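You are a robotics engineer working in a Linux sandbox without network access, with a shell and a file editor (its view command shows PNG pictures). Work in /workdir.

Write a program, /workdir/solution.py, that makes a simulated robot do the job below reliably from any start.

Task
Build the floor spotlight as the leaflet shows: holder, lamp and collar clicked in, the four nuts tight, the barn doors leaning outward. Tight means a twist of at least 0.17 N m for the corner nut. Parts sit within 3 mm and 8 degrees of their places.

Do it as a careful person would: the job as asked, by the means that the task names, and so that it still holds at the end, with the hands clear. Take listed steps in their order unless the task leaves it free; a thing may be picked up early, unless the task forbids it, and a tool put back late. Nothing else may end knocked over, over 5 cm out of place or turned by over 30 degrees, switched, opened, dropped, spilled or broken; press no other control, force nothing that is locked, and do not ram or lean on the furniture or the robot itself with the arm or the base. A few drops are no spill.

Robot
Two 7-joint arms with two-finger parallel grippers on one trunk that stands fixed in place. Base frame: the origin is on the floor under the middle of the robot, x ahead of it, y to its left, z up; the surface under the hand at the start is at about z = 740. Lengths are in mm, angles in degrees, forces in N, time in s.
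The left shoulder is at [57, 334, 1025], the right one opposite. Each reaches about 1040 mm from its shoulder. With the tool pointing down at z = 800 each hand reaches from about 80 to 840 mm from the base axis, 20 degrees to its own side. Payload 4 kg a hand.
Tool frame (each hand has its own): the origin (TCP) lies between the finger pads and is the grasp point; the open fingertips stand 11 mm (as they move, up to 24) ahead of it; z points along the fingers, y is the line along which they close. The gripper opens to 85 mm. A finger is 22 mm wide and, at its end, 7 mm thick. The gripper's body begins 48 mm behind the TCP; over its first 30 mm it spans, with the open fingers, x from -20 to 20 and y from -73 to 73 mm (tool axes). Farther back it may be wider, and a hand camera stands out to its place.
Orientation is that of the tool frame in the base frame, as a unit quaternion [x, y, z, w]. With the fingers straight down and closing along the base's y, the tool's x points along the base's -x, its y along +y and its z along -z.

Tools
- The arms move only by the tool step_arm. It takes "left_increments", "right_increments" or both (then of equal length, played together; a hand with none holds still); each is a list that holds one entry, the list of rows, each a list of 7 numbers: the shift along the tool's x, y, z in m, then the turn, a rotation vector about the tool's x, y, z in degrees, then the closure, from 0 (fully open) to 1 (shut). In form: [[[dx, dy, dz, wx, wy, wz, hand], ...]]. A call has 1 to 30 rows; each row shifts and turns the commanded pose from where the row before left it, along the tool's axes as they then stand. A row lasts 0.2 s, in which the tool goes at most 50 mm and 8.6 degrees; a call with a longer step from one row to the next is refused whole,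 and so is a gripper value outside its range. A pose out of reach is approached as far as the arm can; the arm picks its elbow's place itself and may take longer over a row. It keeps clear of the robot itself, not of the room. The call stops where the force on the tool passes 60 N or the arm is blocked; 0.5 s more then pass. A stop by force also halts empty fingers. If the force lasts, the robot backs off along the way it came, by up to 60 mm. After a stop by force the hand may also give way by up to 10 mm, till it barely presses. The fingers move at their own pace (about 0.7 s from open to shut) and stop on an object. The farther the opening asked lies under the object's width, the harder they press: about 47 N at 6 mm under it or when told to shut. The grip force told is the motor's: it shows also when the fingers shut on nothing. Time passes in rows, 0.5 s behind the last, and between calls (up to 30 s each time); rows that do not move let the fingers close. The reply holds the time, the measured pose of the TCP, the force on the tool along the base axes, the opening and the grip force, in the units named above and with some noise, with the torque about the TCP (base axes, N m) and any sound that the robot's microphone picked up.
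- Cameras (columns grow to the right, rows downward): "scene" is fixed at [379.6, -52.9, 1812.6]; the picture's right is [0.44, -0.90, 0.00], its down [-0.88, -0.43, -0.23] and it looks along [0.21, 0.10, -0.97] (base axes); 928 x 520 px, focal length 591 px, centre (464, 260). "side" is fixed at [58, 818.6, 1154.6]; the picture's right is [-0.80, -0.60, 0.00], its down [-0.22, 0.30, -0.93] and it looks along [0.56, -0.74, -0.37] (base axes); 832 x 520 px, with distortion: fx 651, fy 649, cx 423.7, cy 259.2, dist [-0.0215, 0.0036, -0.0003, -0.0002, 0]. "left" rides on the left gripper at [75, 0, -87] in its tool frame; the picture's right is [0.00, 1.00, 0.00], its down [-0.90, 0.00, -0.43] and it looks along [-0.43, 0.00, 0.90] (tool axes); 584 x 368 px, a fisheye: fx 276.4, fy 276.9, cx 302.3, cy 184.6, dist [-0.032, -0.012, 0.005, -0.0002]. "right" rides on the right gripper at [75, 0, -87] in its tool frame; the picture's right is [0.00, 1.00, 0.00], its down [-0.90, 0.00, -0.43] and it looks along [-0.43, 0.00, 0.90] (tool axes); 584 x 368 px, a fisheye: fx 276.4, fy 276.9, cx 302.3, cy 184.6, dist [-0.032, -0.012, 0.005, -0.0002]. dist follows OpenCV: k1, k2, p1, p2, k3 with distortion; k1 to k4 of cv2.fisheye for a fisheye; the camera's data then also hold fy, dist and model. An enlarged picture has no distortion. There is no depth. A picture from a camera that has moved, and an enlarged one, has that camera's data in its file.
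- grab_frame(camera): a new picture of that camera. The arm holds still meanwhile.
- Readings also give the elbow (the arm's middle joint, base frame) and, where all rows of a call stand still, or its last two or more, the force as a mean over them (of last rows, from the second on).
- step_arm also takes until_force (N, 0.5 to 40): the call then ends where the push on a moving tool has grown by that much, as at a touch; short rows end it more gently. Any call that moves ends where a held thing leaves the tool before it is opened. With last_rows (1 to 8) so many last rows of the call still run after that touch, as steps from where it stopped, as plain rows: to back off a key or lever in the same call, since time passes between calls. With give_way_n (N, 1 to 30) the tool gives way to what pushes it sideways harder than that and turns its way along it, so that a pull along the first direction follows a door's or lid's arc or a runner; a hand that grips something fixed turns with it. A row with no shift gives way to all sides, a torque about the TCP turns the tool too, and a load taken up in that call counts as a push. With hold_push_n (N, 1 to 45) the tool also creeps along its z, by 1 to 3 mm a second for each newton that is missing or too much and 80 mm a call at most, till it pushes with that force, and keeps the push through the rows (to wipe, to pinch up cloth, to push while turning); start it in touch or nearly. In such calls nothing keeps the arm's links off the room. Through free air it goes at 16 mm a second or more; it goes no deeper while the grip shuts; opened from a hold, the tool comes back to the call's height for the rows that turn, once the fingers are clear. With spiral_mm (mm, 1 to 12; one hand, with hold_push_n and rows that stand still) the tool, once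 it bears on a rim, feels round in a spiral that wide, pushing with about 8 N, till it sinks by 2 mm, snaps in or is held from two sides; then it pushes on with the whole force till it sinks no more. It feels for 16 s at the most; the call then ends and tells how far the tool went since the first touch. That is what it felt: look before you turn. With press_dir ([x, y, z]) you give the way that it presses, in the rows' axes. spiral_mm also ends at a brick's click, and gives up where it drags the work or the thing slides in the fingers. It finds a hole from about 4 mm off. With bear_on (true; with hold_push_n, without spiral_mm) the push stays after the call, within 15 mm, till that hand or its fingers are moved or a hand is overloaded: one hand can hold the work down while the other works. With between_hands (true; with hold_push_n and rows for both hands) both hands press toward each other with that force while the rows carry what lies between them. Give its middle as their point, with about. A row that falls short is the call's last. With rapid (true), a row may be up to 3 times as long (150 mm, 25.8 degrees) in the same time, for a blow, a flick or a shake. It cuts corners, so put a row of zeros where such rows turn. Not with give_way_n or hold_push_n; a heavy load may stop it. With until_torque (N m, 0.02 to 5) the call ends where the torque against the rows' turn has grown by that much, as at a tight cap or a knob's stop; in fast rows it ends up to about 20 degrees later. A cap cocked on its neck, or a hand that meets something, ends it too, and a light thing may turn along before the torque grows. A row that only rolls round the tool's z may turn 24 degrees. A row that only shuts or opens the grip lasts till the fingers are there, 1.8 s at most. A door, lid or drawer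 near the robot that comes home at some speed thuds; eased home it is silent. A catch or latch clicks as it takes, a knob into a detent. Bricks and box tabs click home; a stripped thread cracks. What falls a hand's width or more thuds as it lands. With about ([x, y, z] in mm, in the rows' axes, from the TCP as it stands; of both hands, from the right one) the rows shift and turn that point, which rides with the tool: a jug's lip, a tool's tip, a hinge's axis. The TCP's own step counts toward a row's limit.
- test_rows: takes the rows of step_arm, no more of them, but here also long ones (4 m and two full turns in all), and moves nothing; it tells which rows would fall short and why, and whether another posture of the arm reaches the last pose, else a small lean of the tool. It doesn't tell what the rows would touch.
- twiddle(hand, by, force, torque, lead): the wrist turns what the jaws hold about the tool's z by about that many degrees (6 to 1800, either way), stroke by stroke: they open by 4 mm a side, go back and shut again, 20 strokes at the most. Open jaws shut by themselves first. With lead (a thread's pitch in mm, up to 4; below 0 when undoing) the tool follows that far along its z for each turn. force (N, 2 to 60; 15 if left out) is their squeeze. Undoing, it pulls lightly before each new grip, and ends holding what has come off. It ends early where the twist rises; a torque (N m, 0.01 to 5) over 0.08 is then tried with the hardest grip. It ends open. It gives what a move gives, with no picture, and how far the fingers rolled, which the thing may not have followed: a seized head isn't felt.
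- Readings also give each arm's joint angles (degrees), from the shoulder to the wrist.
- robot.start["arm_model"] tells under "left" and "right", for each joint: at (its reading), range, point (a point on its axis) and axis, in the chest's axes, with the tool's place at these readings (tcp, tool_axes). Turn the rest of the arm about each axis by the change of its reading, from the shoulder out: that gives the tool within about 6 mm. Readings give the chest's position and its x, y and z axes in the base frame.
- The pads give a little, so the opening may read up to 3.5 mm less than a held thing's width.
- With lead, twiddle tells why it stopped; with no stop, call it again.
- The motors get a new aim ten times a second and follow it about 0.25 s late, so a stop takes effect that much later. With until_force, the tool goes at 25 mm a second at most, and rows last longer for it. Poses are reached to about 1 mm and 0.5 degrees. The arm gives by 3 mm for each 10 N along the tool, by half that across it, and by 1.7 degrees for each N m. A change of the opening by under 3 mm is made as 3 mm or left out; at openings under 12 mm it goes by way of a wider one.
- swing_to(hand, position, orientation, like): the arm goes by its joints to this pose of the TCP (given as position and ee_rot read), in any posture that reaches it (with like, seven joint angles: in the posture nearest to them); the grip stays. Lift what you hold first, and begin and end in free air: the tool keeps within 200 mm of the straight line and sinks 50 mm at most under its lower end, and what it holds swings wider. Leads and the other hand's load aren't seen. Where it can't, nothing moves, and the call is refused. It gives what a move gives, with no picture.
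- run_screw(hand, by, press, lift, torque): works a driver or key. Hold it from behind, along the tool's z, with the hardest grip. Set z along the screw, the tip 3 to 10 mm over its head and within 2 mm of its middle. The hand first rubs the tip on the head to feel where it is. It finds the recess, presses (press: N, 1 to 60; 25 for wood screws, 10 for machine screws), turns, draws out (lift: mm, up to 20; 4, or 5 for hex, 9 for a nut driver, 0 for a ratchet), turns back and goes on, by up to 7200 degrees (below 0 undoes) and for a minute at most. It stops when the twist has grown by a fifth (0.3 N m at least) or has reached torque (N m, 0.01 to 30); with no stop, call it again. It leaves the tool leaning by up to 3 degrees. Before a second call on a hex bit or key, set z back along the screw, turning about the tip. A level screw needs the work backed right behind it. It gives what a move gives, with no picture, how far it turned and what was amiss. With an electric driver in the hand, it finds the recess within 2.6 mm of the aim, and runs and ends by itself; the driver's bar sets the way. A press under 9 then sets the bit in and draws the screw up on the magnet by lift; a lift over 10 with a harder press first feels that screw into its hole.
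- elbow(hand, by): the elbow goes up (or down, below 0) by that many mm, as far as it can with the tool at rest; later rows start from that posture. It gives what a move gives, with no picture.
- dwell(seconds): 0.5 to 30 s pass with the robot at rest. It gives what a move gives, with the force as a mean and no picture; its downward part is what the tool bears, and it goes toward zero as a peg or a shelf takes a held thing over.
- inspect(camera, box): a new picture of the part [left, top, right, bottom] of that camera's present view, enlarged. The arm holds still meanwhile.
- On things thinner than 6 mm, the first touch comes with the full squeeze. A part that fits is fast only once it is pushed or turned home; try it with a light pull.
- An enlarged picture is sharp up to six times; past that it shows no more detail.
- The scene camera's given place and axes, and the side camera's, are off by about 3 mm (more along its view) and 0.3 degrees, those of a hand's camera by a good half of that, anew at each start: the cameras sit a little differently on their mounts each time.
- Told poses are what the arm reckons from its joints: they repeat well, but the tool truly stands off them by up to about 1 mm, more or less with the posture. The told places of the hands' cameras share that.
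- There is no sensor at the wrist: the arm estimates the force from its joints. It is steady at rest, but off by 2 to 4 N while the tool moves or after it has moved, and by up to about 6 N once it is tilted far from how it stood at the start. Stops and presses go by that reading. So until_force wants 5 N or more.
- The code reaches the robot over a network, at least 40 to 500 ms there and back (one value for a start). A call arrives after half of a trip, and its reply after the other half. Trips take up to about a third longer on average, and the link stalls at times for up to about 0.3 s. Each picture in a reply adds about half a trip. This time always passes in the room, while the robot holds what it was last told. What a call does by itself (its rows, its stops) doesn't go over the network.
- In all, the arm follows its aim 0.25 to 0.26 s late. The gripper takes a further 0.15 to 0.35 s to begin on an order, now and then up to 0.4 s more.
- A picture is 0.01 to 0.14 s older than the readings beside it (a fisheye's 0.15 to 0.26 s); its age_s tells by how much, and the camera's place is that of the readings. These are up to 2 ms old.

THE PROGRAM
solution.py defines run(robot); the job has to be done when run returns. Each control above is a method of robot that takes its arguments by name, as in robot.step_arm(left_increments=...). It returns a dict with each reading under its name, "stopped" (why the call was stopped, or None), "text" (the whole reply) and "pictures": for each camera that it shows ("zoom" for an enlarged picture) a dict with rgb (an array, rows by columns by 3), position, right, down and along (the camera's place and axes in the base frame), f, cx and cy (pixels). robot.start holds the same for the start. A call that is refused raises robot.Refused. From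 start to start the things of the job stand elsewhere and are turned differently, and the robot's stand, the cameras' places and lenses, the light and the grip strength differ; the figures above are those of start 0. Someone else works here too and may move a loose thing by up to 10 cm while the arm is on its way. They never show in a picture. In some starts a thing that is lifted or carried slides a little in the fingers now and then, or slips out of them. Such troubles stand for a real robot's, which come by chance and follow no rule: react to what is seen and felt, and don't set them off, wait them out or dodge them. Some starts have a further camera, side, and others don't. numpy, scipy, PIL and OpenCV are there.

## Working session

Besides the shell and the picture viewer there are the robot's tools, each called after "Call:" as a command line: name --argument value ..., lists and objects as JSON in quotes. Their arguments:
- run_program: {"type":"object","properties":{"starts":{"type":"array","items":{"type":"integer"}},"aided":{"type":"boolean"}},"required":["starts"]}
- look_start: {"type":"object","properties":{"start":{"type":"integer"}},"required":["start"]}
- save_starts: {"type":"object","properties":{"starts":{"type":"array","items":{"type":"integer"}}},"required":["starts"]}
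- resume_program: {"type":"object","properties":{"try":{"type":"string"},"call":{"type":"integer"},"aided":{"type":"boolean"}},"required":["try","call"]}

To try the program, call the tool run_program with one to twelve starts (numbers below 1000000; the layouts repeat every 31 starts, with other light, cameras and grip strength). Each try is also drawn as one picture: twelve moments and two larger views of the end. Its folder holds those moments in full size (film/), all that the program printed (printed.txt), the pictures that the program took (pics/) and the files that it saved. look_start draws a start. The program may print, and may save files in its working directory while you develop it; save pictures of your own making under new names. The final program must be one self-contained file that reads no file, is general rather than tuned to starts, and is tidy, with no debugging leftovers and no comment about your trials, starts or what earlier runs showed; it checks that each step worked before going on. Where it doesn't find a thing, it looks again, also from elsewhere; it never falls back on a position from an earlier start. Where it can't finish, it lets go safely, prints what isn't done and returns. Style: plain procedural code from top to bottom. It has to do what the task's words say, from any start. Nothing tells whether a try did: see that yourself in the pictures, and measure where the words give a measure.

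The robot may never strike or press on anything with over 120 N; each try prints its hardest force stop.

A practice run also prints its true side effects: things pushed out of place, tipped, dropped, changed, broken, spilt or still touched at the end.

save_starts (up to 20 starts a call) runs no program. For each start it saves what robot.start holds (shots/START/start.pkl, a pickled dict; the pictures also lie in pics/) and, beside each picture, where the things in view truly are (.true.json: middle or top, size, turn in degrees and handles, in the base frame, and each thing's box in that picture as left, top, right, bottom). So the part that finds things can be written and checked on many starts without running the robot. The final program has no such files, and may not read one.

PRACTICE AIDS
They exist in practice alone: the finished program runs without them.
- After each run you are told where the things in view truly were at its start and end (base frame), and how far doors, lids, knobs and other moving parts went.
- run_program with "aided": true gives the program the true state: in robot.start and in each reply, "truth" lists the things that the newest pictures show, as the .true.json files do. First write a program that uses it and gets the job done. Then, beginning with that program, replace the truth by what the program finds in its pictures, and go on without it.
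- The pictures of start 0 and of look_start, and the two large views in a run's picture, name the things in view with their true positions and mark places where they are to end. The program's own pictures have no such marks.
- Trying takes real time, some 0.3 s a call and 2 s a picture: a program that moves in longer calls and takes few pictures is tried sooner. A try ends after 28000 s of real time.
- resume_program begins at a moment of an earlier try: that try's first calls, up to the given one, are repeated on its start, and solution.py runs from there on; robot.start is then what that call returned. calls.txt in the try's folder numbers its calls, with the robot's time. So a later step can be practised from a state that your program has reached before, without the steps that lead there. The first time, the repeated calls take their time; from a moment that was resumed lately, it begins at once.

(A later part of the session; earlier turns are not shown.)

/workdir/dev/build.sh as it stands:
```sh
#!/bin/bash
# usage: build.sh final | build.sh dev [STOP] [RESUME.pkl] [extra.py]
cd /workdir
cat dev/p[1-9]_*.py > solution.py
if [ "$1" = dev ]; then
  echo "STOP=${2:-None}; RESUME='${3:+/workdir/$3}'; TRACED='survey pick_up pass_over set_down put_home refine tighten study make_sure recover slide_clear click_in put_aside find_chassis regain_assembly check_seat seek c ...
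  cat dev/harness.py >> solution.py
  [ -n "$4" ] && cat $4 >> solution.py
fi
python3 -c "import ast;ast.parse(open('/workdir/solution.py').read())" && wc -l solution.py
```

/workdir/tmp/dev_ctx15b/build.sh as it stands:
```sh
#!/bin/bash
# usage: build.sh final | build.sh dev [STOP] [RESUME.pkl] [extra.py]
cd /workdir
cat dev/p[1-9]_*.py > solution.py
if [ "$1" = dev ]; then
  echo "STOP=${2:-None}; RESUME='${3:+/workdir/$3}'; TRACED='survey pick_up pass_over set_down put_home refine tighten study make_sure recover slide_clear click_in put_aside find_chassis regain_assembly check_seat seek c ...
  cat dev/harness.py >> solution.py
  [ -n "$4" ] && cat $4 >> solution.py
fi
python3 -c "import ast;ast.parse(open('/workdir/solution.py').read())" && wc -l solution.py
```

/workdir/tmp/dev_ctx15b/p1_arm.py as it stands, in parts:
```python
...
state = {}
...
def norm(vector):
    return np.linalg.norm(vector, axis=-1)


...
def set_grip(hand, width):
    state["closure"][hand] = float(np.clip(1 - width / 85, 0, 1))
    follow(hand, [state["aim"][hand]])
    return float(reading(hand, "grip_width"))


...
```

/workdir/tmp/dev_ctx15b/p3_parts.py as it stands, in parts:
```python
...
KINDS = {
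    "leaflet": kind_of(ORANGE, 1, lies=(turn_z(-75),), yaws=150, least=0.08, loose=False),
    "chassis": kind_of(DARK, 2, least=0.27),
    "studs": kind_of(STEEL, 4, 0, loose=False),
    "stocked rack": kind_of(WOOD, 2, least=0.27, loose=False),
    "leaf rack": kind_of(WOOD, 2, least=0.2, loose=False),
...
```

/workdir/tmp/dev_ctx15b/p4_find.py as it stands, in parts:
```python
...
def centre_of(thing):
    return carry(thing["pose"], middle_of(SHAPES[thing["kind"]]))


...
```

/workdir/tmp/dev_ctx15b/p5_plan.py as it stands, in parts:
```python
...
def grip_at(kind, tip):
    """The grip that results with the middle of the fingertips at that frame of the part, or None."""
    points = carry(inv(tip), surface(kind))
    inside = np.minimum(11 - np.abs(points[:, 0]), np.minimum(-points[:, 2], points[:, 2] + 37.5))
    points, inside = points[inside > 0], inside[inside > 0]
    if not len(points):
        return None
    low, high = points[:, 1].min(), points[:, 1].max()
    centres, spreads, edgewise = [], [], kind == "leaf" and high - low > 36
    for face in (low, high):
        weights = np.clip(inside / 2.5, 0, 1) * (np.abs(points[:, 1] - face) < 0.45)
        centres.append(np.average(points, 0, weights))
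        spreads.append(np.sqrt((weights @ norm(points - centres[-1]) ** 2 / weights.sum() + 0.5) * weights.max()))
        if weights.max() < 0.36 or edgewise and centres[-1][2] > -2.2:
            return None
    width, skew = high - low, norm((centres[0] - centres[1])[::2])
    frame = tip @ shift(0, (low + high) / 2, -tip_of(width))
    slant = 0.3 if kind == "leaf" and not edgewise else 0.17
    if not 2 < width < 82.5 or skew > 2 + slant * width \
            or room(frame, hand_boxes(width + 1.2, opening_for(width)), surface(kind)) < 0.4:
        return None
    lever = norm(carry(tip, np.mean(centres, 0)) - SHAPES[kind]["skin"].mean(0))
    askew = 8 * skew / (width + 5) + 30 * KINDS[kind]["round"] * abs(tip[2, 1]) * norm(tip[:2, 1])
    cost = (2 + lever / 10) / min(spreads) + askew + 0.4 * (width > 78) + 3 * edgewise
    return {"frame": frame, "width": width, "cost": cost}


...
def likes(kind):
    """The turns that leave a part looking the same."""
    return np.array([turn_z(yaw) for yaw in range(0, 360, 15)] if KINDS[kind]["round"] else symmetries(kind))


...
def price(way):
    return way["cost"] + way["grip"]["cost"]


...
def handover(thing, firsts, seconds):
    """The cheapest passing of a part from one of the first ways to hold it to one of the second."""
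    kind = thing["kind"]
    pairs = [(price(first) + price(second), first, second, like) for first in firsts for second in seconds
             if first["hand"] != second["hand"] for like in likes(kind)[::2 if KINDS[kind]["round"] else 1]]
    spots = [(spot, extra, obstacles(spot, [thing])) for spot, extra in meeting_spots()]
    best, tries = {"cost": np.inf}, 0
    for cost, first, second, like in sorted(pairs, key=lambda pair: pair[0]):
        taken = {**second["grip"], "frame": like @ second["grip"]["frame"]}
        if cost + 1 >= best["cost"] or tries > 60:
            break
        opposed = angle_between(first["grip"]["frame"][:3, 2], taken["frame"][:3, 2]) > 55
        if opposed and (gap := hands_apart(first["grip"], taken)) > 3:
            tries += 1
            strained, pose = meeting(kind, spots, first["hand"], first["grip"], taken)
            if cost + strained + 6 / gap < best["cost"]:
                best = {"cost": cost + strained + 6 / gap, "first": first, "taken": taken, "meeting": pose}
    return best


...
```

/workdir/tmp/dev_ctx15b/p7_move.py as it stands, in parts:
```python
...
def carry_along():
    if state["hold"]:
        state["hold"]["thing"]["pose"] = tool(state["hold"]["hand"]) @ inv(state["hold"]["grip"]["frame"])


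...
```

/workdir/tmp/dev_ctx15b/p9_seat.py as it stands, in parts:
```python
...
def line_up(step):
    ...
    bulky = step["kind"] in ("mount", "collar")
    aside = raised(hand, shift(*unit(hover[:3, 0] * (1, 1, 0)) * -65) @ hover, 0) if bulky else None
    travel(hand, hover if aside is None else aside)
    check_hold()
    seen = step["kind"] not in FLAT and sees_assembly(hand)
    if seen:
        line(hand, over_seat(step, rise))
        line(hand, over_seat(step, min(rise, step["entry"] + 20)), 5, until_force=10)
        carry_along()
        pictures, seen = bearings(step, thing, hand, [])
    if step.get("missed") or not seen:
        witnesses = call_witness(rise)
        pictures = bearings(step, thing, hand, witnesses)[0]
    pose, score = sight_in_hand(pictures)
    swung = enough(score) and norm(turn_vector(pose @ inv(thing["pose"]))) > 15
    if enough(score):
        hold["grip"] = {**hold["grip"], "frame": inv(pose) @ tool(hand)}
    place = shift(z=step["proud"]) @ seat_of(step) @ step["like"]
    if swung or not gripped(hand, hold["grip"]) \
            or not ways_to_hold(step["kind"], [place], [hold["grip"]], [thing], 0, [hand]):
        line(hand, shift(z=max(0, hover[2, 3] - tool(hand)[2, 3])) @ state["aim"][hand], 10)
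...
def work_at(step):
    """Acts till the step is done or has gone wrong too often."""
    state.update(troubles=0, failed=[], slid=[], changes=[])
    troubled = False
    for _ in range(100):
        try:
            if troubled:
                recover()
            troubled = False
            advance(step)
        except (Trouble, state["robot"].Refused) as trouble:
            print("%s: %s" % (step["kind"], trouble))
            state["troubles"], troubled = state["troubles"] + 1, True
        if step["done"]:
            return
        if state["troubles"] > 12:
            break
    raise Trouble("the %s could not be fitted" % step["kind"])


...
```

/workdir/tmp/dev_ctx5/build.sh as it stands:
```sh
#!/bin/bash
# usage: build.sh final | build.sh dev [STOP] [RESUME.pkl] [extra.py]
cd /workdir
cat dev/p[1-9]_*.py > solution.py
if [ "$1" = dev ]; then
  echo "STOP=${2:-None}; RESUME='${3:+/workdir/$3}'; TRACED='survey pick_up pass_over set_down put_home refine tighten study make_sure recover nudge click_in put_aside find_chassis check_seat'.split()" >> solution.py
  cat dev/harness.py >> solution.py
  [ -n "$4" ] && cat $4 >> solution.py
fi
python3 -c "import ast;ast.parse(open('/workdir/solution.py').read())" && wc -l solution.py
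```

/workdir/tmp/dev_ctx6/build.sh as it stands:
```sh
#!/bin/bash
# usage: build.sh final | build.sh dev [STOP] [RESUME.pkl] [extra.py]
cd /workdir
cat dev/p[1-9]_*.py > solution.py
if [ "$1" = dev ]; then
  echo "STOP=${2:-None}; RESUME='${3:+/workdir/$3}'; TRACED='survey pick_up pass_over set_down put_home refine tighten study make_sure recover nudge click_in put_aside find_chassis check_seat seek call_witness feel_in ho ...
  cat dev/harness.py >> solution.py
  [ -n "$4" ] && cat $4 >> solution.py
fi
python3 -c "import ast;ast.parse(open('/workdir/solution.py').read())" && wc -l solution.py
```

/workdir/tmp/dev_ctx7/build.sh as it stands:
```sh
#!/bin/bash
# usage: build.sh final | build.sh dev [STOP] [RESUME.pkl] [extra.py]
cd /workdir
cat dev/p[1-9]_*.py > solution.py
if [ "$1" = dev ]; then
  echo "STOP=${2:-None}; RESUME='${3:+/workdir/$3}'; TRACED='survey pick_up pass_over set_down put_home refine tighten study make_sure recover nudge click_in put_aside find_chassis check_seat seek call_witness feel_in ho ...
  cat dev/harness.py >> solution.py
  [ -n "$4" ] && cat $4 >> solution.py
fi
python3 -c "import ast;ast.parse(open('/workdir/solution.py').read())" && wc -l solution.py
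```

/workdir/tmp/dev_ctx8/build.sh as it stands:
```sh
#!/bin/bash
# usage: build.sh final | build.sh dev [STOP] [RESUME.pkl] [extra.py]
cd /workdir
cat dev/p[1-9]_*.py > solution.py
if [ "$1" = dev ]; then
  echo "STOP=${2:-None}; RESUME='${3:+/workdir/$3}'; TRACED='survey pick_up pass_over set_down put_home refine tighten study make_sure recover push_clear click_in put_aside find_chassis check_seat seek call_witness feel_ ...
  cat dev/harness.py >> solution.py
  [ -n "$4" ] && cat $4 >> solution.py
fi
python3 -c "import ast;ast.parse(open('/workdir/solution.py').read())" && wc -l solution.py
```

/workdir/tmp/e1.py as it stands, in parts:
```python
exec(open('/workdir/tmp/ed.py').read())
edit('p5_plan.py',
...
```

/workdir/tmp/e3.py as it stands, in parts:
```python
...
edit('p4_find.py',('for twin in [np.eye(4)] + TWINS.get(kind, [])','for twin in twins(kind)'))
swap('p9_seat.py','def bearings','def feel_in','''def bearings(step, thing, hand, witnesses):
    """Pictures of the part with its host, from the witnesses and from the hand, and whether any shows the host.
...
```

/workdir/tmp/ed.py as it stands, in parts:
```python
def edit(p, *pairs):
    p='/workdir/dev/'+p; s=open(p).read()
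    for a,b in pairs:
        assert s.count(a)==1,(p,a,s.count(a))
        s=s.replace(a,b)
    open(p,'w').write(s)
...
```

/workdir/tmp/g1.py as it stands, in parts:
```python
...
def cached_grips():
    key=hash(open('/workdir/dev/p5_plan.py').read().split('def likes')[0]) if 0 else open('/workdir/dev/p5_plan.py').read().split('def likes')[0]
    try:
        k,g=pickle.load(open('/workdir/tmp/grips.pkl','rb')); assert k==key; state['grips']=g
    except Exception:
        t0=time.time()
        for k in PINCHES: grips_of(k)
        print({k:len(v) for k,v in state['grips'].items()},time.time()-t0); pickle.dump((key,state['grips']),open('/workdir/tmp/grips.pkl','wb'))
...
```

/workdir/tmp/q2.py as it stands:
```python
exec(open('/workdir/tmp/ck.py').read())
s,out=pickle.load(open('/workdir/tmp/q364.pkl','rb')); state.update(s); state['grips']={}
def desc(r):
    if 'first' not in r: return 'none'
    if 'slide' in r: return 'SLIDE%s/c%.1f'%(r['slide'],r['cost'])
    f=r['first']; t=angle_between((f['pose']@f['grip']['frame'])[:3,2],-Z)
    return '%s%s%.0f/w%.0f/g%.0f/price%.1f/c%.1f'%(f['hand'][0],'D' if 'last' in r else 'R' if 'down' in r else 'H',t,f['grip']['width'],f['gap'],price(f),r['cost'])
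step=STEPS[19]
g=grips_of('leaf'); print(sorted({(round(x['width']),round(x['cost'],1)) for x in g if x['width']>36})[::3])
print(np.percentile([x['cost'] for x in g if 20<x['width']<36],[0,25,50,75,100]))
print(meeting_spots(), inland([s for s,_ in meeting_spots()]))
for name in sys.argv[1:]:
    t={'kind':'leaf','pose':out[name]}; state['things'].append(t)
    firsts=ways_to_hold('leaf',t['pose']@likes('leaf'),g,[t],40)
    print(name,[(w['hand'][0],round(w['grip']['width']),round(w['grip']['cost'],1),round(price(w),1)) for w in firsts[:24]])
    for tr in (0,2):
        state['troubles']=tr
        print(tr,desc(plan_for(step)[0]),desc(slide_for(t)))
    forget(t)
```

```bash
cd /workdir; export OMP_NUM_THREADS=1 OPENBLAS_NUM_THREADS=1; python3 - <<'E'
exec(open('/workdir/tmp/ed.py').read())
edit('p5_plan.py',
 ('''    return {"frame": frame, "width": width, "cost": cost}''','''    return {"frame": frame, "width": width, "cost": cost, "edgewise": edgewise}'''),
 ('''    """The cheapest passing of a part from one of the first ways to hold it to one of the second."""
    kind = thing["kind"]
    pairs = [(price(first) + price(second), first, second, like) for first in firsts for second in seconds
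             if first["hand"] != second["hand"] for like in likes(kind)[::2 if KINDS[kind]["round"] else 1]]
''','''    """The cheapest passing of a part from one of the first ways to hold it to one of the second.
    A leaf held by the edges of its blade hardly bears being turned about."""
    kind = thing["kind"]
    pairs = [(price(first) + price(second) + 12 * first["grip"]["edgewise"], first, second, like)
             for first in firsts for second in seconds
             if first["hand"] != second["hand"] for like in likes(kind)[::2 if KINDS[kind]["round"] else 1]]
'''))
edit('p9_seat.py',
 ('''        carry_along()
        hold["grip"] = {**hold["grip"], "width": set_grip(hold["hand"], 0)}
''','''        carry_along()
        if hold["grip"]["edgewise"]:
            state["failed"].append(hold["grip"]["frame"])
        hold["grip"] = {**hold["grip"], "width": set_grip(hold["hand"], 0)}
'''),
 ('for _ in range(100):','for _ in range(140):'),
 ('if state["troubles"] > 12:','if state["troubles"] > 16:'))
E
(python3 tmp/q2.py flat > tmp/a.txt 2>&1) & python3 tmp/q2.py lean > tmp/b.txt 2>&1; wait; tail -2 tmp/a.txt; tail -2 tmp/b.txt
cat > tmp/x_h.py <<'E'
LIMIT=1500
MOST=16
ONLY={364:[4,5,6,7,8,13,14,16]}
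_loose = loose
def loose(kind):
    return [t for t in _loose(kind) if kind != "leaf" or min(norm(centre_of(t)[:2]-p) for p in ((749,77),(447,53),(846,376))) > 25]
E
dev/build.sh dev "" "" tmp/x_h.py
```

```text
0 lR1/w59/g7/price5.1/c16.7 SLIDE[-18.  -21.4   0. ]/c14.1
2 lR1/w59/g7/price5.1/c16.7 SLIDE[  9.6 -26.3   0. ]/c13.7
0 lR8/w58/g6/price5.0/c16.9 SLIDE[145.8 -25.7   0. ]/c6.3
2 lR8/w58/g6/price5.0/c16.9 SLIDE[145.8 -25.7   0. ]/c6.2
2741 solution.py
```

Call:
run_program --starts '[364]' --aided true

```text
start 364: the program ran to its end; ended at 710 s after 487 calls; force stops 0; side effects: none; picture: runs/054_start364/film.png
truly, at the start (base frame, mm): spotlight chassis middle [564.0, -5.0, 806.0], turned 58.0 degrees; reflector middle [865.0, 213.0, 755.0], turned 111.0 degrees; spill ring middle [549.0, 461.0, 750.0], turned -179.0 degrees; louvred panel middle [522.0, 166.0, 786.0], turned -98.0 degrees; plain panel middle [565.0, 164.0, 786.0], turned -98.0 degrees; louvred panel middle [607.0, 158.0, 786.0], turned -98.0 degrees; plain panel middle [648.0, 152.0, 786.0], turned -98.0 degrees; lens mount middle [692.0, -212.0, 754.0], turned 91.0 degrees; stepped lens middle [514.0, -465.0, 749.0], turned 65.0 degrees; amber filter middle [734.0, -99.0, 752.0], turned -168.0 degrees; barn door leaf middle [443.0, 61.0, 744.0], turned 79.0 degrees; barn door leaf middle [539.0, 234.0, 753.0], turned 161.0 degrees; barn door leaf middle [844.0, 387.0, 744.0], turned 150.0 degrees; barn door leaf middle [746.0, 86.0, 744.0], turned 91.0 degrees; lamp holder middle [454.0, 154.0, 752.0], turned 65.0 degrees; lamp capsule middle [717.0, 166.0, 748.0], turned 155.0 degrees
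truly, at the end (base frame, mm): spotlight chassis middle [564.0, -5.0, 806.0], turned 58.0 degrees; reflector middle [865.0, 213.0, 755.0], turned 111.0 degrees; spill ring middle [549.0, 461.0, 750.0], turned -179.0 degrees; louvred panel middle [602.0, -29.0, 814.0], turned -122.0 degrees; plain panel middle [539.0, -43.0, 814.0], turned -32.0 degrees; louvred panel middle [526.0, 19.0, 814.0], turned -122.0 degrees; plain panel middle [588.0, 33.0, 814.0], turned -32.0 degrees; lens mount middle [565.0, -4.0, 861.0], turned 58.0 degrees; stepped lens middle [565.0, -4.0, 870.0], turned -179.0 degrees; amber filter middle [734.0, -99.0, 752.0], turned -168.0 degrees; barn door leaf middle [443.0, 61.0, 744.0], turned 79.0 degrees; barn door leaf middle [526.0, 20.0, 901.0], turned 58.0 degrees; barn door leaf middle [844.0, 387.0, 744.0], turned 150.0 degrees; barn door leaf middle [746.0, 86.0, 744.0], turned 91.0 degrees; lamp holder middle [454.0, 154.0, 752.0], turned 65.0 degrees; lamp capsule middle [717.0, 166.0, 748.0], turned 155.0 degrees
mount: the part has slipped out
mount: the mount is not where it was
The spotlight is built.
calls 487 sim 710 real 1200 cpu 52 steps 20
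```

```bash
cd /workdir; awk '/^STEP 16/{p=1} p' runs/054_start364/log.txt | grep -E "plan|>|!!|shut|locate leaf" | cut -c1-170; dev/build.sh final; awk 'length>120' solution.py | wc -l; cp solution.py tmp/final_v3.py; cp -r dev tmp/dev_ctx16
```

```text
  > make_sure #421 t613 real1044
  > study #421 t613 real1044
  plan 11.6 first:right lean18 w60 gap6 gc4.7 last:right lean36 w60 gap4 gc4.7  4.5s
  > refine #438 t637 real1074
   locate leaf 0.87 at [539.2 231.3 750.2] moved [-0.1 0.2 -0.7] [0.9 -0.4 -0.1] o0440_099.jpg 0.1s
  plan 8.6 first:right lean19 w60 gap6 gc4.7 last:right lean36 w60 gap4 gc4.7  2.8s
  > pick_up #440 t638 real1079
   locate leaf 0.80 at [539.2 231.6 749.9] moved [0.0 0.3 -0.3] [-0.2 0.1 0.0] o0445_100.jpg 0.0s
   shut right 60.3 F [-1.1 -0.1 2.9]
   locate leaf 0.81 at [539.0 232.4 789.9] moved [0.2 -0.1 0.3] [0.8 -0.2 0.2] o0451_101.jpg 0.0s
  plan 0.0 last:right lean36 w60 gap4 gc4.7  0.0s
  > put_home #451 t654 real1098
   locate leaf 0.82 at [528.3 18.2 928.3] moved [0.2 -0.4 -0.4] [0.9 1.3 -0.3] o0455_102.jpg 0.1s
  > call_witness #455 t660 real1112
   locate leaf 0.73 at [528.4 18.1 927.8] moved [0.0 -0.0 -0.5] [0.0 -0.9 -0.6] o0469_107.jpg 0.2s
   locate leaf 0.61 at [533.0 15.1 930.4] moved [-0.2 0.0 -0.2] [0.1 -0.5 -0.7] o0469_108.jpg 0.2s
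  > feel_in #469 t678 real1145
  > check_seat #476 t691 real1177
   locate leaf 0.65 at [526.1 19.0 900.8] moved [-2.6 1.6 0.1] [-2.6 -3.8 0.2] o0480_111.jpg 0.0s
   locate leaf 0.73 at [526.4 18.6 901.0] moved [-1.2 0.6 0.8] [-1.9 -2.5 0.0] o0480_112.jpg 0.0s
   locate leaf 0.73 at [526.5 18.6 901.0] moved [-0.1 -0.1 1.5] [-0.2 0.3 -0.0] o0480_113.jpg 0.0s
   locate leaf 0.63 at [525.6 19.2 900.6] moved [-1.2 0.3 -0.8] [-1.8 -2.8 0.0] o0480_114.jpg 0.0s
2622 solution.py
0
```

Call:
run_program --starts '[370,371,372,373,374,375,376,377,378,379,380,381]'

```text
start 370: the program ran to its end; ended at 2152 s after 1429 calls; force stops 0; side effects: none; picture: runs/055_start370/film.png
truly, at the start (base frame, mm): spotlight chassis middle [577.0, -114.0, 806.0], turned 179.0 degrees; reflector middle [818.0, 159.0, 755.0], turned -25.0 degrees; spill ring middle [855.0, 297.0, 750.0], turned 1.0 degrees; louvred panel middle [565.0, 54.0, 786.0], turned -98.0 degrees; plain panel middle [607.0, 48.0, 786.0], turned -98.0 degrees; louvred panel middle [648.0, 42.0, 786.0], turned -98.0 degrees; plain panel middle [690.0, 37.0, 786.0], turned -98.0 degrees; lens mount middle [744.0, -361.0, 755.0], turned 8.0 degrees; stepped lens middle [859.0, -474.0, 749.0], turned -72.0 degrees; amber filter middle [471.0, -358.0, 752.0], turned -42.0 degrees; barn door leaf middle [501.0, 225.0, 744.0], turned -126.0 degrees; barn door leaf middle [599.0, 312.0, 744.0], turned -127.0 degrees; barn door leaf middle [684.0, 341.0, 744.0], turned 177.0 degrees; barn door leaf middle [813.0, 78.0, 752.0], turned -170.0 degrees; lamp holder middle [741.0, -70.0, 752.0], turned 117.0 degrees; lamp capsule middle [783.0, -211.0, 747.0], turned 122.0 degrees
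truly, at the end (base frame, mm): spotlight chassis middle [577.0, -114.0, 806.0], turned 179.0 degrees; reflector middle [578.0, -115.0, 789.0], turned -73.0 degrees; spill ring middle [578.0, -114.0, 808.0], turned 2.0 degrees; louvred panel middle [577.0, -159.0, 814.0], turned 179.0 degrees; plain panel middle [622.0, -115.0, 814.0], turned -91.0 degrees; louvred panel middle [578.0, -70.0, 814.0], turned -1.0 degrees; plain panel middle [533.0, -114.0, 814.0], turned -91.0 degrees; lens mount middle [578.0, -113.0, 861.0], turned 89.0 degrees; stepped lens middle [577.0, -114.0, 870.0], turned -119.0 degrees; amber filter middle [578.0, -113.0, 892.0], turned 178.0 degrees; barn door leaf middle [578.0, -67.0, 901.0], turned -1.0 degrees; barn door leaf middle [577.0, -159.0, 901.0], turned 179.0 degrees; barn door leaf middle [623.0, -115.0, 901.0], turned -91.0 degrees; barn door leaf middle [532.0, -113.0, 901.0], turned 89.0 degrees; lamp holder middle [577.0, -114.0, 786.0], turned -153.0 degrees; lamp capsule middle [577.0, -114.0, 809.0], turned -38.0 degrees
The spotlight is built.

start 371: the program ran to its end; ended at 2275 s after 1516 calls; force stops 0; side effects: none; picture: runs/055_start371/film.png
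truly, at the start (base frame, mm): spotlight chassis middle [602.0, 266.0, 806.0], turned -164.0 degrees; reflector middle [746.0, 599.0, 755.0], turned 111.0 degrees; spill ring middle [612.0, 624.0, 750.0], turned 7.0 degrees; louvred panel middle [479.0, 387.0, 786.0], turned -78.0 degrees; plain panel middle [520.0, 396.0, 786.0], turned -78.0 degrees; louvred panel middle [561.0, 404.0, 786.0], turned -78.0 degrees; plain panel middle [602.0, 413.0, 786.0], turned -78.0 degrees; lens mount middle [601.0, -79.0, 747.0], turned 90.0 degrees; stepped lens middle [519.0, 123.0, 749.0], turned 102.0 degrees; amber filter middle [802.0, -129.0, 752.0], turned 0.0 degrees; barn door leaf middle [447.0, 227.0, 744.0], turned -104.0 degrees; barn door leaf middle [670.0, 733.0, 744.0], turned 10.0 degrees; barn door leaf middle [743.0, 356.0, 744.0], turned -25.0 degrees; barn door leaf middle [411.0, 423.0, 744.0], turned -169.0 degrees; lamp holder middle [658.0, 429.0, 752.0], turned 6.0 degrees; lamp capsule middle [516.0, 627.0, 747.0], turned 71.0 degrees
truly, at the end (base frame, mm): spotlight chassis middle [602.0, 266.0, 806.0], turned -165.0 degrees; reflector middle [602.0, 265.0, 789.0], turned 83.0 degrees; spill ring middle [602.0, 265.0, 808.0], turned -54.0 degrees; louvred panel middle [614.0, 222.0, 814.0], turned 16.0 degrees; plain panel middle [558.0, 254.0, 814.0], turned -75.0 degrees; louvred panel middle [590.0, 309.0, 814.0], turned 15.0 degrees; plain panel middle [645.0, 277.0, 814.0], turned -75.0 degrees; lens mount middle [603.0, 266.0, 861.0], turned -165.0 degrees; stepped lens middle [603.0, 266.0, 870.0], turned 117.0 degrees; amber filter middle [603.0, 267.0, 892.0], turned -164.0 degrees; barn door leaf middle [647.0, 278.0, 901.0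], turned -75.0 degrees; barn door leaf middle [559.0, 254.0, 901.0], turned 105.0 degrees; barn door leaf middle [614.0, 222.0, 901.0], turned -165.0 degrees; barn door leaf middle [592.0, 311.0, 901.0], turned 15.0 degrees; lamp holder middle [602.0, 266.0, 786.0], turned -55.0 degrees; lamp capsule middle [602.0, 266.0, 809.0], turned -111.0 degrees
The spotlight is built.

start 372: the program ran to its end; ended at 2393 s after 1538 calls; force stops 0; side effects: none; picture: runs/055_start372/film.png
truly, at the start (base frame, mm): spotlight chassis middle [624.0, 108.0, 806.0], turned -72.0 degrees; reflector middle [622.0, 503.0, 755.0], turned 59.0 degrees; spill ring middle [886.0, 372.0, 750.0], turned 56.0 degrees; louvred panel middle [473.0, 249.0, 786.0], turned -77.0 degrees; plain panel middle [514.0, 259.0, 786.0], turned -77.0 degrees; louvred panel middle [555.0, 268.0, 786.0], turned -77.0 degrees; plain panel middle [596.0, 278.0, 786.0], turned -77.0 degrees; lens mount middle [743.0, -72.0, 755.0], turned -77.0 degrees; stepped lens middle [799.0, 79.0, 749.0], turned 167.0 degrees; amber filter middle [658.0, -283.0, 752.0], turned -155.0 degrees; barn door leaf middle [437.0, 162.0, 744.0], turned -72.0 degrees; barn door leaf middle [733.0, 289.0, 744.0], turned 31.0 degrees; barn door leaf middle [499.0, 63.0, 744.0], turned -175.0 degrees; barn door leaf middle [493.0, 487.0, 744.0], turned 9.0 degrees; lamp holder middle [421.0, 253.0, 752.0], turned -21.0 degrees; lamp capsule middle [747.0, 173.0, 747.0], turned 23.0 degrees
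truly, at the end (base frame, mm): spotlight chassis middle [623.0, 107.0, 806.0], turned -72.0 degrees; reflector middle [624.0, 108.0, 789.0], turned 2.0 degrees; spill ring middle [624.0, 108.0, 808.0], turned 118.0 degrees; louvred panel middle [581.0, 93.0, 814.0], turned -72.0 degrees; plain panel middle [637.0, 64.0, 814.0], turned 18.0 degrees; louvred panel middle [666.0, 120.0, 814.0], turned -72.0 degrees; plain panel middle [610.0, 150.0, 814.0], turned 18.0 degrees; lens mount middle [624.0, 108.0, 861.0], turned -73.0 degrees; stepped lens middle [624.0, 108.0, 870.0], turned 168.0 degrees; amber filter middle [625.0, 107.0, 892.0], turned -73.0 degrees; barn door leaf middle [637.0, 64.0, 901.0], turned -163.0 degrees; barn door leaf middle [580.0, 94.0, 901.0], turned 107.0 degrees; barn door leaf middle [668.0, 121.0, 901.0], turned -73.0 degrees; barn door leaf middle [610.0, 151.0, 901.0], turned 17.0 degrees; lamp holder middle [623.0, 107.0, 786.0], turned -108.0 degrees; lamp capsule middle [623.0, 107.0, 809.0], turned -128.0 degrees
The spotlight is built.

start 373: the program ran to its end; ended at 3026 s after 1610 calls; force stops 0; side effects: none; picture: runs/055_start373/film.png
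truly, at the start (base frame, mm): spotlight chassis middle [539.0, -51.0, 806.0], turned -112.0 degrees; reflector middle [709.0, 243.0, 755.0], turned 104.0 degrees; spill ring middle [868.0, 90.0, 750.0], turned 41.0 degrees; louvred panel middle [527.0, 113.0, 786.0], turned -103.0 degrees; plain panel middle [568.0, 103.0, 786.0], turned -103.0 degrees; louvred panel middle [609.0, 93.0, 786.0], turned -103.0 degrees; plain panel middle [650.0, 84.0, 786.0], turned -103.0 degrees; lens mount middle [637.0, -296.0, 755.0], turned -104.0 degrees; stepped lens middle [673.0, -421.0, 749.0], turned -148.0 degrees; amber filter middle [512.0, -380.0, 752.0], turned 143.0 degrees; barn door leaf middle [551.0, 340.0, 744.0], turned -140.0 degrees; barn door leaf middle [753.0, 380.0, 744.0], turned 49.0 degrees; barn door leaf middle [842.0, 239.0, 744.0], turned 171.0 degrees; barn door leaf middle [727.0, 44.0, 742.0], turned 27.0 degrees; lamp holder middle [677.0, -64.0, 752.0], turned 13.0 degrees; lamp capsule middle [532.0, 182.0, 747.0], turned -75.0 degrees
truly, at the end (base frame, mm): spotlight chassis middle [539.0, -51.0, 806.0], turned -112.0 degrees; reflector middle [540.0, -52.0, 789.0], turned -53.0 degrees; spill ring middle [540.0, -52.0, 808.0], turned -117.0 degrees; louvred panel middle [497.0, -34.0, 814.0], turned -112.0 degrees; plain panel middle [557.0, -10.0, 814.0], turned -22.0 degrees; louvred panel middle [582.0, -69.0, 814.0], turned -112.0 degrees; plain panel middle [523.0, -93.0, 814.0], turned -22.0 degrees; lens mount middle [539.0, -52.0, 861.0], turned -22.0 degrees; stepped lens middle [539.0, -51.0, 870.0], turned -80.0 degrees; amber filter middle [540.0, -52.0, 892.0], turned -112.0 degrees; barn door leaf middle [582.0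, -69.0, 901.0], turned -112.0 degrees; barn door leaf middle [556.0, -9.0, 901.0], turned -22.0 degrees; barn door leaf middle [522.0, -94.0, 901.0], turned 158.0 degrees; barn door leaf middle [497.0, -35.0, 901.0], turned 68.0 degrees; lamp holder middle [539.0, -51.0, 786.0], turned 6.0 degrees; lamp capsule middle [539.0, -51.0, 809.0], turned 175.0 degrees
filter: the filter will not go in
The spotlight is built.

start 374: the program ran to its end; ended at 3233 s after 1849 calls; force stops 0; side effects: none; picture: runs/055_start374/film.png
truly, at the start (base frame, mm): spotlight chassis middle [626.0, 67.0, 806.0], turned 0.0 degrees; reflector middle [739.0, 401.0, 755.0], turned 107.0 degrees; spill ring middle [817.0, 491.0, 750.0], turned -177.0 degrees; louvred panel middle [499.0, 295.0, 786.0], turned -97.0 degrees; plain panel middle [541.0, 290.0, 786.0], turned -97.0 degrees; louvred panel middle [582.0, 284.0, 786.0], turned -97.0 degrees; plain panel middle [624.0, 279.0, 786.0], turned -97.0 degrees; lens mount middle [608.0, -119.0, 755.0], turned -115.0 degrees; stepped lens middle [428.0, 17.0, 749.0], turned -172.0 degrees; amber filter middle [419.0, -217.0, 752.0], turned 166.0 degrees; barn door leaf middle [649.0, 443.0, 747.0], turned 43.0 degrees; barn door leaf middle [536.0, 480.0, 742.0], turned -72.0 degrees; barn door leaf middle [754.0, 246.0, 744.0], turned 57.0 degrees; barn door leaf middle [581.0, 558.0, 744.0], turned 166.0 degrees; lamp holder middle [648.0, 370.0, 752.0], turned 0.0 degrees; lamp capsule middle [683.0, 583.0, 747.0], turned 84.0 degrees
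truly, at the end (base frame, mm): spotlight chassis middle [626.0, 66.0, 806.0], turned 0.0 degrees; reflector middle [626.0, 66.0, 789.0], turned 107.0 degrees; spill ring middle [627.0, 66.0, 808.0], turned 96.0 degrees; louvred panel middle [625.0, 111.0, 814.0], turned -180.0 degrees; plain panel middle [671.0, 66.0, 814.0], turned 90.0 degrees; louvred panel middle [627.0, 21.0, 814.0], turned -180.0 degrees; plain panel middle [581.0, 66.0, 814.0], turned 90.0 degrees; lens mount middle [626.0, 67.0, 861.0], turned 1.0 degrees; stepped lens middle [626.0, 67.0, 870.0], turned -148.0 degrees; amber filter middle [626.0, 67.0, 892.0], turned 0.0 degrees; barn door leaf middle [626.0, 21.0, 901.0], turned -180.0 degrees; barn door leaf middle [672.0, 67.0, 901.0], turned -90.0 degrees; barn door leaf middle [580.0, 67.0, 901.0], turned 90.0 degrees; barn door leaf middle [626.0, 113.0, 901.0], turned 0.0 degrees; lamp holder middle [626.0, 66.0, 786.0], turned 1.0 degrees; lamp capsule middle [626.0, 66.0, 809.0], turned 81.0 degrees
nut: the part has slipped out
nut: the nut is not where it was
nut: the nut has slipped
nut: the nut is not where it was
nut: the nut will not go in
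lens: the lens has slipped
lens: the lens is not where it was
leaf: the leaf is not where it was
leaf: the part has slipped out
leaf: the leaf is not where it was
leaf: the part has slipped out
leaf: the leaf is not where it was
The spotlight is built.

start 375: the program ran to its end; ended at 2881 s after 1726 calls; force stops 0; side effects: none; picture: runs/055_start375/film.png
truly, at the start (base frame, mm): spotlight chassis middle [519.0, 363.0, 806.0], turned -50.0 degrees; reflector middle [571.0, 571.0, 755.0], turned 69.0 degrees; spill ring middle [459.0, 755.0, 750.0], turned 172.0 degrees; louvred panel middle [371.0, 544.0, 786.0], turned -59.0 degrees; plain panel middle [407.0, 565.0, 786.0], turned -59.0 degrees; louvred panel middle [443.0, 587.0, 786.0], turned -59.0 degrees; plain panel middle [479.0, 608.0, 786.0], turned -59.0 degrees; lens mount middle [765.0, 341.0, 755.0], turned 36.0 degrees; stepped lens middle [683.0, 67.0, 749.0], turned 102.0 degrees; amber filter middle [708.0, 195.0, 752.0], turned -13.0 degrees; barn door leaf middle [431.0, 479.0, 744.0], turned 26.0 degrees; barn door leaf middle [287.0, 570.0, 744.0], turned -42.0 degrees; barn door leaf middle [559.0, 796.0, 744.0], turned -30.0 degrees; barn door leaf middle [328.0, 796.0, 744.0], turned -18.0 degrees; lamp holder middle [577.0, 892.0, 752.0], turned 127.0 degrees; lamp capsule middle [393.0, 661.0, 752.0], turned -66.0 degrees
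truly, at the end (base frame, mm): spotlight chassis middle [520.0, 363.0, 806.0], turned -50.0 degrees; reflector middle [520.0, 363.0, 789.0], turned 34.0 degrees; spill ring middle [520.0, 363.0, 808.0], turned 124.0 degrees; louvred panel middle [485.0, 333.0, 814.0], turned 130.0 degrees; plain panel middle [549.0, 328.0, 814.0], turned -140.0 degrees; louvred panel middle [554.0, 391.0, 814.0], turned 130.0 degrees; plain panel middle [490.0, 397.0, 814.0], turned -140.0 degrees; lens mount middle [520.0, 362.0, 861.0], turned 130.0 degrees; stepped lens middle [521.0, 363.0, 870.0], turned 113.0 degrees; amber filter middle [521.0, 363.0, 892.0], turned -51.0 degrees; barn door leaf middle [485.0, 333.0, 901.0], turned 129.0 degrees; barn door leaf middle [549.0, 327.0, 901.0], turned -141.0 degrees; barn door leaf middle [492.0, 398.0, 901.0], turned 39.0 degrees; barn door leaf middle [556.0, 392.0, 901.0], turned -51.0 degrees; lamp holder middle [520.0, 363.0, 786.0], turned 26.0 degrees; lamp capsule middle [520.0, 363.0, 809.0], turned 111.0 degrees
mount: the mount sits badly in the hand
mount: the mount is not where it was
leaf: the part has slipped out
leaf: the leaf is not where it was
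The spotlight is built.

start 376: the program ran to its end; ended at 2462 s after 1703 calls; force stops 1, the hardest at 60 N; side effects: none; picture: runs/055_start376/film.png
truly, at the start (base frame, mm): spotlight chassis middle [537.0, 259.0, 806.0], turned -59.0 degrees; reflector middle [500.0, 590.0, 755.0], turned -54.0 degrees; spill ring middle [457.0, 680.0, 750.0], turned 133.0 degrees; louvred panel middle [402.0, 390.0, 786.0], turned -75.0 degrees; plain panel middle [443.0, 400.0, 786.0], turned -75.0 degrees; louvred panel middle [483.0, 411.0, 786.0], turned -75.0 degrees; plain panel middle [524.0, 422.0, 786.0], turned -75.0 degrees; lens mount middle [565.0, 43.0, 747.0], turned -153.0 degrees; stepped lens middle [593.0, -159.0, 749.0], turned 165.0 degrees; amber filter middle [602.0, -70.0, 752.0], turned -166.0 degrees; barn door leaf middle [359.0, 332.0, 744.0], turned -131.0 degrees; barn door leaf middle [330.0, 613.0, 744.0], turned -145.0 degrees; barn door leaf middle [664.0, 561.0, 744.0], turned -3.0 degrees; barn door leaf middle [559.0, 485.0, 744.0], turned 176.0 degrees; lamp holder middle [350.0, 422.0, 752.0], turned -58.0 degrees; lamp capsule middle [675.0, 298.0, 747.0], turned -114.0 degrees
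truly, at the end (base frame, mm): spotlight chassis middle [537.0, 259.0, 806.0], turned -59.0 degrees; reflector middle [537.0, 259.0, 789.0], turned 174.0 degrees; spill ring middle [537.0, 259.0, 808.0], turned 72.0 degrees; louvred panel middle [498.0, 236.0, 814.0], turned -59.0 degrees; plain panel middle [515.0, 297.0, 814.0], turned 31.0 degrees; louvred panel middle [575.0, 282.0, 814.0], turned -59.0 degrees; plain panel middle [561.0, 220.0, 814.0], turned 31.0 degrees; lens mount middle [537.0, 259.0, 861.0], turned 31.0 degrees; stepped lens middle [536.0, 259.0, 870.0], turned -179.0 degrees; amber filter middle [538.0, 259.0, 892.0], turned -60.0 degrees; barn door leaf middle [577.0, 282.0, 901.0], turned -60.0 degrees; barn door leaf middle [498.0, 236.0, 901.0], turned 120.0 degrees; barn door leaf middle [514.0, 299.0, 901.0], turned 30.0 degrees; barn door leaf middle [560.0, 220.0, 901.0], turned -150.0 degrees; lamp holder middle [537.0, 259.0, 786.0], turned -132.0 degrees; lamp capsule middle [537.0, 259.0, 809.0], turned 85.0 degrees
reflector: the part has slipped out
reflector: the reflector is not where it was
mount: the mount sits badly in the hand
mount: the mount is not where it was
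nut: the nut will not go in
collar: the collar will not go in
The spotlight is built.

start 377: the program ran to its end; ended at 2651 s after 1666 calls; force stops 0; side effects: none; picture: runs/055_start377/film.png
truly, at the start (base frame, mm): spotlight chassis middle [709.0, 21.0, 806.0], turned -82.0 degrees; reflector middle [777.0, 330.0, 755.0], turned -168.0 degrees; spill ring middle [1016.0, 340.0, 750.0], turned -137.0 degrees; louvred panel middle [584.0, 202.0, 786.0], turned -90.0 degrees; plain panel middle [626.0, 202.0, 786.0], turned -90.0 degrees; louvred panel middle [668.0, 201.0, 786.0], turned -90.0 degrees; plain panel middle [710.0, 201.0, 786.0], turned -90.0 degrees; lens mount middle [785.0, -265.0, 751.0], turned 106.0 degrees; stepped lens middle [677.0, -148.0, 749.0], turned 177.0 degrees; amber filter middle [585.0, -120.0, 752.0], turned 180.0 degrees; barn door leaf middle [599.0, 363.0, 752.0], turned 103.0 degrees; barn door leaf middle [532.0, 235.0, 747.0], turned 97.0 degrees; barn door leaf middle [755.0, 474.0, 744.0], turned 1.0 degrees; barn door leaf middle [708.0, 369.0, 743.0], turned -72.0 degrees; lamp holder middle [884.0, 141.0, 752.0], turned 9.0 degrees; lamp capsule middle [633.0, 438.0, 747.0], turned 155.0 degrees
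truly, at the end (base frame, mm): spotlight chassis middle [708.0, 22.0, 806.0], turned -82.0 degrees; reflector middle [709.0, 22.0, 789.0], turned -146.0 degrees; spill ring middle [710.0, 22.0, 808.0], turned -146.0 degrees; louvred panel middle [664.0, 15.0, 814.0], turned -82.0 degrees; plain panel middle [714.0, -23.0, 814.0], turned 9.0 degrees; louvred panel middle [753.0, 27.0, 814.0], turned -82.0 degrees; plain panel middle [701.0, 66.0, 814.0], turned 8.0 degrees; lens mount middle [708.0, 22.0, 861.0], turned 98.0 degrees; stepped lens middle [708.0, 22.0, 870.0], turned -162.0 degrees; amber filter middle [708.0, 22.0, 892.0], turned -82.0 degrees; barn door leaf middle [663.0, 16.0, 901.0], turned 98.0 degrees; barn door leaf middle [754.0, 29.0, 901.0], turned -82.0 degrees; barn door leaf middle [702.0, 67.0, 901.0], turned 8.0 degrees; barn door leaf middle [714.0, -24.0, 901.0], turned -172.0 degrees; lamp holder middle [708.0, 22.0, 786.0], turned 33.0 degrees; lamp capsule middle [708.0, 22.0, 809.0], turned 18.0 degrees
collar: the collar will not go in
The spotlight is built.

start 378: the program ran to its end; ended at 2395 s after 1485 calls; force stops 0; side effects: none; picture: runs/055_start378/film.png
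truly, at the start (base frame, mm): spotlight chassis middle [617.0, 120.0, 806.0], turned -98.0 degrees; reflector middle [841.0, 377.0, 755.0], turned -66.0 degrees; spill ring middle [661.0, 520.0, 750.0], turned 119.0 degrees; louvred panel middle [519.0, 291.0, 786.0], turned -91.0 degrees; plain panel middle [561.0, 291.0, 786.0], turned -91.0 degrees; louvred panel middle [603.0, 290.0, 786.0], turned -91.0 degrees; plain panel middle [645.0, 289.0, 786.0], turned -91.0 degrees; lens mount middle [714.0, -102.0, 755.0], turned -3.0 degrees; stepped lens middle [775.0, 123.0, 749.0], turned -133.0 degrees; amber filter middle [526.0, -89.0, 752.0], turned -96.0 degrees; barn door leaf middle [777.0, 477.0, 744.0], turned -30.0 degrees; barn door leaf middle [554.0, 467.0, 749.0], turned -100.0 degrees; barn door leaf middle [447.0, 207.0, 744.0], turned -56.0 degrees; barn door leaf middle [705.0, 293.0, 744.0], turned 91.0 degrees; lamp holder middle [779.0, 200.0, 752.0], turned -48.0 degrees; lamp capsule middle [715.0, 418.0, 748.0], turned -5.0 degrees
truly, at the end (base frame, mm): spotlight chassis middle [616.0, 120.0, 806.0], turned -98.0 degrees; reflector middle [617.0, 120.0, 789.0], turned -165.0 degrees; spill ring middle [618.0, 120.0, 808.0], turned 36.0 degrees; louvred panel middle [661.0, 114.0, 814.0], turned -98.0 degrees; plain panel middle [611.0, 75.0, 814.0], turned -8.0 degrees; louvred panel middle [572.0, 125.0, 814.0], turned -98.0 degrees; plain panel middle [622.0, 164.0, 814.0], turned -8.0 degrees; lens mount middle [617.0, 121.0, 861.0], turned 82.0 degrees; stepped lens middle [617.0, 121.0, 870.0], turned -95.0 degrees; amber filter middle [617.0, 121.0, 892.0], turned -97.0 degrees; barn door leaf middle [571.0, 126.0, 901.0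], turned 83.0 degrees; barn door leaf middle [611.0, 75.0, 901.0], turned 173.0 degrees; barn door leaf middle [662.0, 115.0, 901.0], turned -97.0 degrees; barn door leaf middle [622.0, 166.0, 901.0], turned -7.0 degrees; lamp holder middle [616.0, 120.0, 786.0], turned -131.0 degrees; lamp capsule middle [616.0, 120.0, 809.0], turned 50.0 degrees
The spotlight is built.

start 379: the program ran to its end; ended at 2758 s after 1635 calls; force stops 0; side effects: none; picture: runs/055_start379/film.png
truly, at the start (base frame, mm): spotlight chassis middle [594.0, -31.0, 806.0], turned -173.0 degrees; reflector middle [533.0, 431.0, 755.0], turned -76.0 degrees; spill ring middle [430.0, 174.0, 750.0], turned -152.0 degrees; louvred panel middle [492.0, 146.0, 786.0], turned -78.0 degrees; plain panel middle [533.0, 155.0, 786.0], turned -78.0 degrees; louvred panel middle [575.0, 164.0, 786.0], turned -78.0 degrees; plain panel middle [616.0, 172.0, 786.0], turned -78.0 degrees; lens mount middle [775.0, -180.0, 755.0], turned -78.0 degrees; stepped lens middle [655.0, -193.0, 749.0], turned -20.0 degrees; amber filter middle [543.0, -370.0, 752.0], turned 37.0 degrees; barn door leaf middle [602.0, 300.0, 747.0], turned -77.0 degrees; barn door leaf middle [726.0, 383.0, 744.0], turned -45.0 degrees; barn door leaf middle [612.0, 400.0, 744.0], turned -134.0 degrees; barn door leaf middle [410.0, 366.0, 744.0], turned -69.0 degrees; lamp holder middle [788.0, 103.0, 752.0], turned -125.0 degrees; lamp capsule middle [822.0, -44.0, 747.0], turned 5.0 degrees
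truly, at the end (base frame, mm): spotlight chassis middle [594.0, -31.0, 806.0], turned -173.0 degrees; reflector middle [594.0, -32.0, 789.0], turned -53.0 degrees; spill ring middle [594.0, -32.0, 808.0], turned 152.0 degrees; louvred panel middle [600.0, -76.0, 814.0], turned -173.0 degrees; plain panel middle [639.0, -25.0, 814.0], turned -83.0 degrees; louvred panel middle [589.0, 13.0, 814.0], turned 7.0 degrees; plain panel middle [549.0, -37.0, 814.0], turned -83.0 degrees; lens mount middle [595.0, -31.0, 861.0], turned 7.0 degrees; stepped lens middle [595.0, -31.0, 870.0], turned 65.0 degrees; amber filter middle [595.0, -30.0, 892.0], turned -173.0 degrees; barn door leaf middle [549.0, -36.0, 901.0], turned 97.0 degrees; barn door leaf middle [588.0, 15.0, 901.0], turned 7.0 degrees; barn door leaf middle [600.0, -76.0, 901.0], turned -173.0 degrees; barn door leaf middle [640.0, -25.0, 901.0], turned -83.0 degrees; lamp holder middle [594.0, -31.0, 786.0], turned -101.0 degrees; lamp capsule middle [594.0, -31.0, 809.0], turned -120.0 degrees
louvred panel: the louvred panel has slipped
louvred panel: the louvred panel is not where it was
nut: the nut will not go in
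nut: the nut is not where it was
The spotlight is built.

start 380: the program ran to its end; ended at 2420 s after 1468 calls; force stops 0; side effects: none; picture: runs/055_start380/film.png
truly, at the start (base frame, mm): spotlight chassis middle [702.0, 119.0, 806.0], turned -161.0 degrees; reflector middle [688.0, 491.0, 755.0], turned -43.0 degrees; spill ring middle [867.0, 322.0, 750.0], turned 66.0 degrees; louvred panel middle [508.0, 253.0, 786.0], turned -86.0 degrees; plain panel middle [549.0, 256.0, 786.0], turned -86.0 degrees; louvred panel middle [591.0, 259.0, 786.0], turned -86.0 degrees; plain panel middle [633.0, 262.0, 786.0], turned -86.0 degrees; lens mount middle [715.0, -129.0, 755.0], turned -170.0 degrees; stepped lens middle [493.0, 65.0, 749.0], turned -14.0 degrees; amber filter middle [548.0, -37.0, 752.0], turned -59.0 degrees; barn door leaf middle [543.0, 439.0, 744.0], turned 13.0 degrees; barn door leaf middle [478.0, 154.0, 744.0], turned -78.0 degrees; barn door leaf middle [584.0, 514.0, 744.0], turned -162.0 degrees; barn door leaf middle [697.0, 376.0, 744.0], turned 123.0 degrees; lamp holder middle [565.0, 138.0, 752.0], turned 130.0 degrees; lamp capsule middle [581.0, 391.0, 753.0], turned 5.0 degrees
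truly, at the end (base frame, mm): spotlight chassis middle [702.0, 119.0, 806.0], turned -161.0 degrees; reflector middle [702.0, 118.0, 789.0], turned -25.0 degrees; spill ring middle [702.0, 117.0, 808.0], turned -8.0 degrees; louvred panel middle [687.0, 160.0, 814.0], turned 19.0 degrees; plain panel middle [659.0, 103.0, 814.0], turned -71.0 degrees; louvred panel middle [716.0, 75.0, 814.0], turned 19.0 degrees; plain panel middle [744.0, 133.0, 814.0], turned -71.0 degrees; lens mount middle [702.0, 119.0, 861.0], turned -161.0 degrees; stepped lens middle [702.0, 119.0, 870.0], turned 94.0 degrees; amber filter middle [703.0, 119.0, 892.0], turned -160.0 degrees; barn door leaf middle [688.0, 162.0, 901.0], turned 19.0 degrees; barn door leaf middle [746.0, 134.0, 901.0], turned -71.0 degrees; barn door leaf middle [717.0, 75.0, 901.0], turned -161.0 degrees; barn door leaf middle [659.0, 105.0, 901.0], turned 109.0 degrees; lamp holder middle [702.0, 119.0, 786.0], turned 89.0 degrees; lamp capsule middle [702.0, 119.0, 809.0], turned -54.0 degrees
The spotlight is built.

start 381: the program ran to its end; ended at 2552 s after 1460 calls; force stops 0; side effects: none; picture: runs/055_start381/film.png
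truly, at the start (base frame, mm): spotlight chassis middle [572.0, 193.0, 806.0], turned 105.0 degrees; reflector middle [619.0, 589.0, 755.0], turned 7.0 degrees; spill ring middle [528.0, 584.0, 750.0], turned -51.0 degrees; louvred panel middle [427.0, 341.0, 786.0], turned -84.0 degrees; plain panel middle [469.0, 346.0, 786.0], turned -84.0 degrees; louvred panel middle [511.0, 350.0, 786.0], turned -84.0 degrees; plain panel middle [553.0, 354.0, 786.0], turned -84.0 degrees; lens mount middle [689.0, -36.0, 753.0], turned 147.0 degrees; stepped lens middle [386.0, 201.0, 749.0], turned 16.0 degrees; amber filter middle [458.0, -10.0, 752.0], turned 34.0 degrees; barn door leaf middle [399.0, 493.0, 755.0], turned -175.0 degrees; barn door leaf middle [432.0, 593.0, 744.0], turned 84.0 degrees; barn door leaf middle [329.0, 380.0, 744.0], turned 2.0 degrees; barn door leaf middle [470.0, 483.0, 759.0], turned -87.0 degrees; lamp holder middle [583.0, 444.0, 752.0], turned -60.0 degrees; lamp capsule middle [448.0, 244.0, 747.0], turned -149.0 degrees
truly, at the end (base frame, mm): spotlight chassis middle [572.0, 193.0, 806.0], turned 105.0 degrees; reflector middle [572.0, 193.0, 789.0], turned -53.0 degrees; spill ring middle [572.0, 192.0, 808.0], turned -111.0 degrees; louvred panel middle [616.0, 204.0, 814.0], turned -75.0 degrees; plain panel middle [560.0, 236.0, 814.0], turned 15.0 degrees; louvred panel middle [528.0, 180.0, 814.0], turned -75.0 degrees; plain panel middle [584.0, 148.0, 814.0], turned 15.0 degrees; lens mount middle [571.0, 193.0, 861.0], turned -165.0 degrees; stepped lens middle [572.0, 193.0, 870.0], turned 106.0 degrees; amber filter middle [572.0, 193.0, 892.0], turned 105.0 degrees; barn door leaf middle [582.0, 148.0, 901.0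], turned -165.0 degrees; barn door leaf middle [527.0, 181.0, 901.0], turned 105.0 degrees; barn door leaf middle [615.0, 205.0, 901.0], turned -75.0 degrees; barn door leaf middle [559.0, 237.0, 901.0], turned 15.0 degrees; lamp holder middle [572.0, 193.0, 786.0], turned -150.0 degrees; lamp capsule middle [572.0, 193.0, 809.0], turned 24.0 degrees
The spotlight is built.
```

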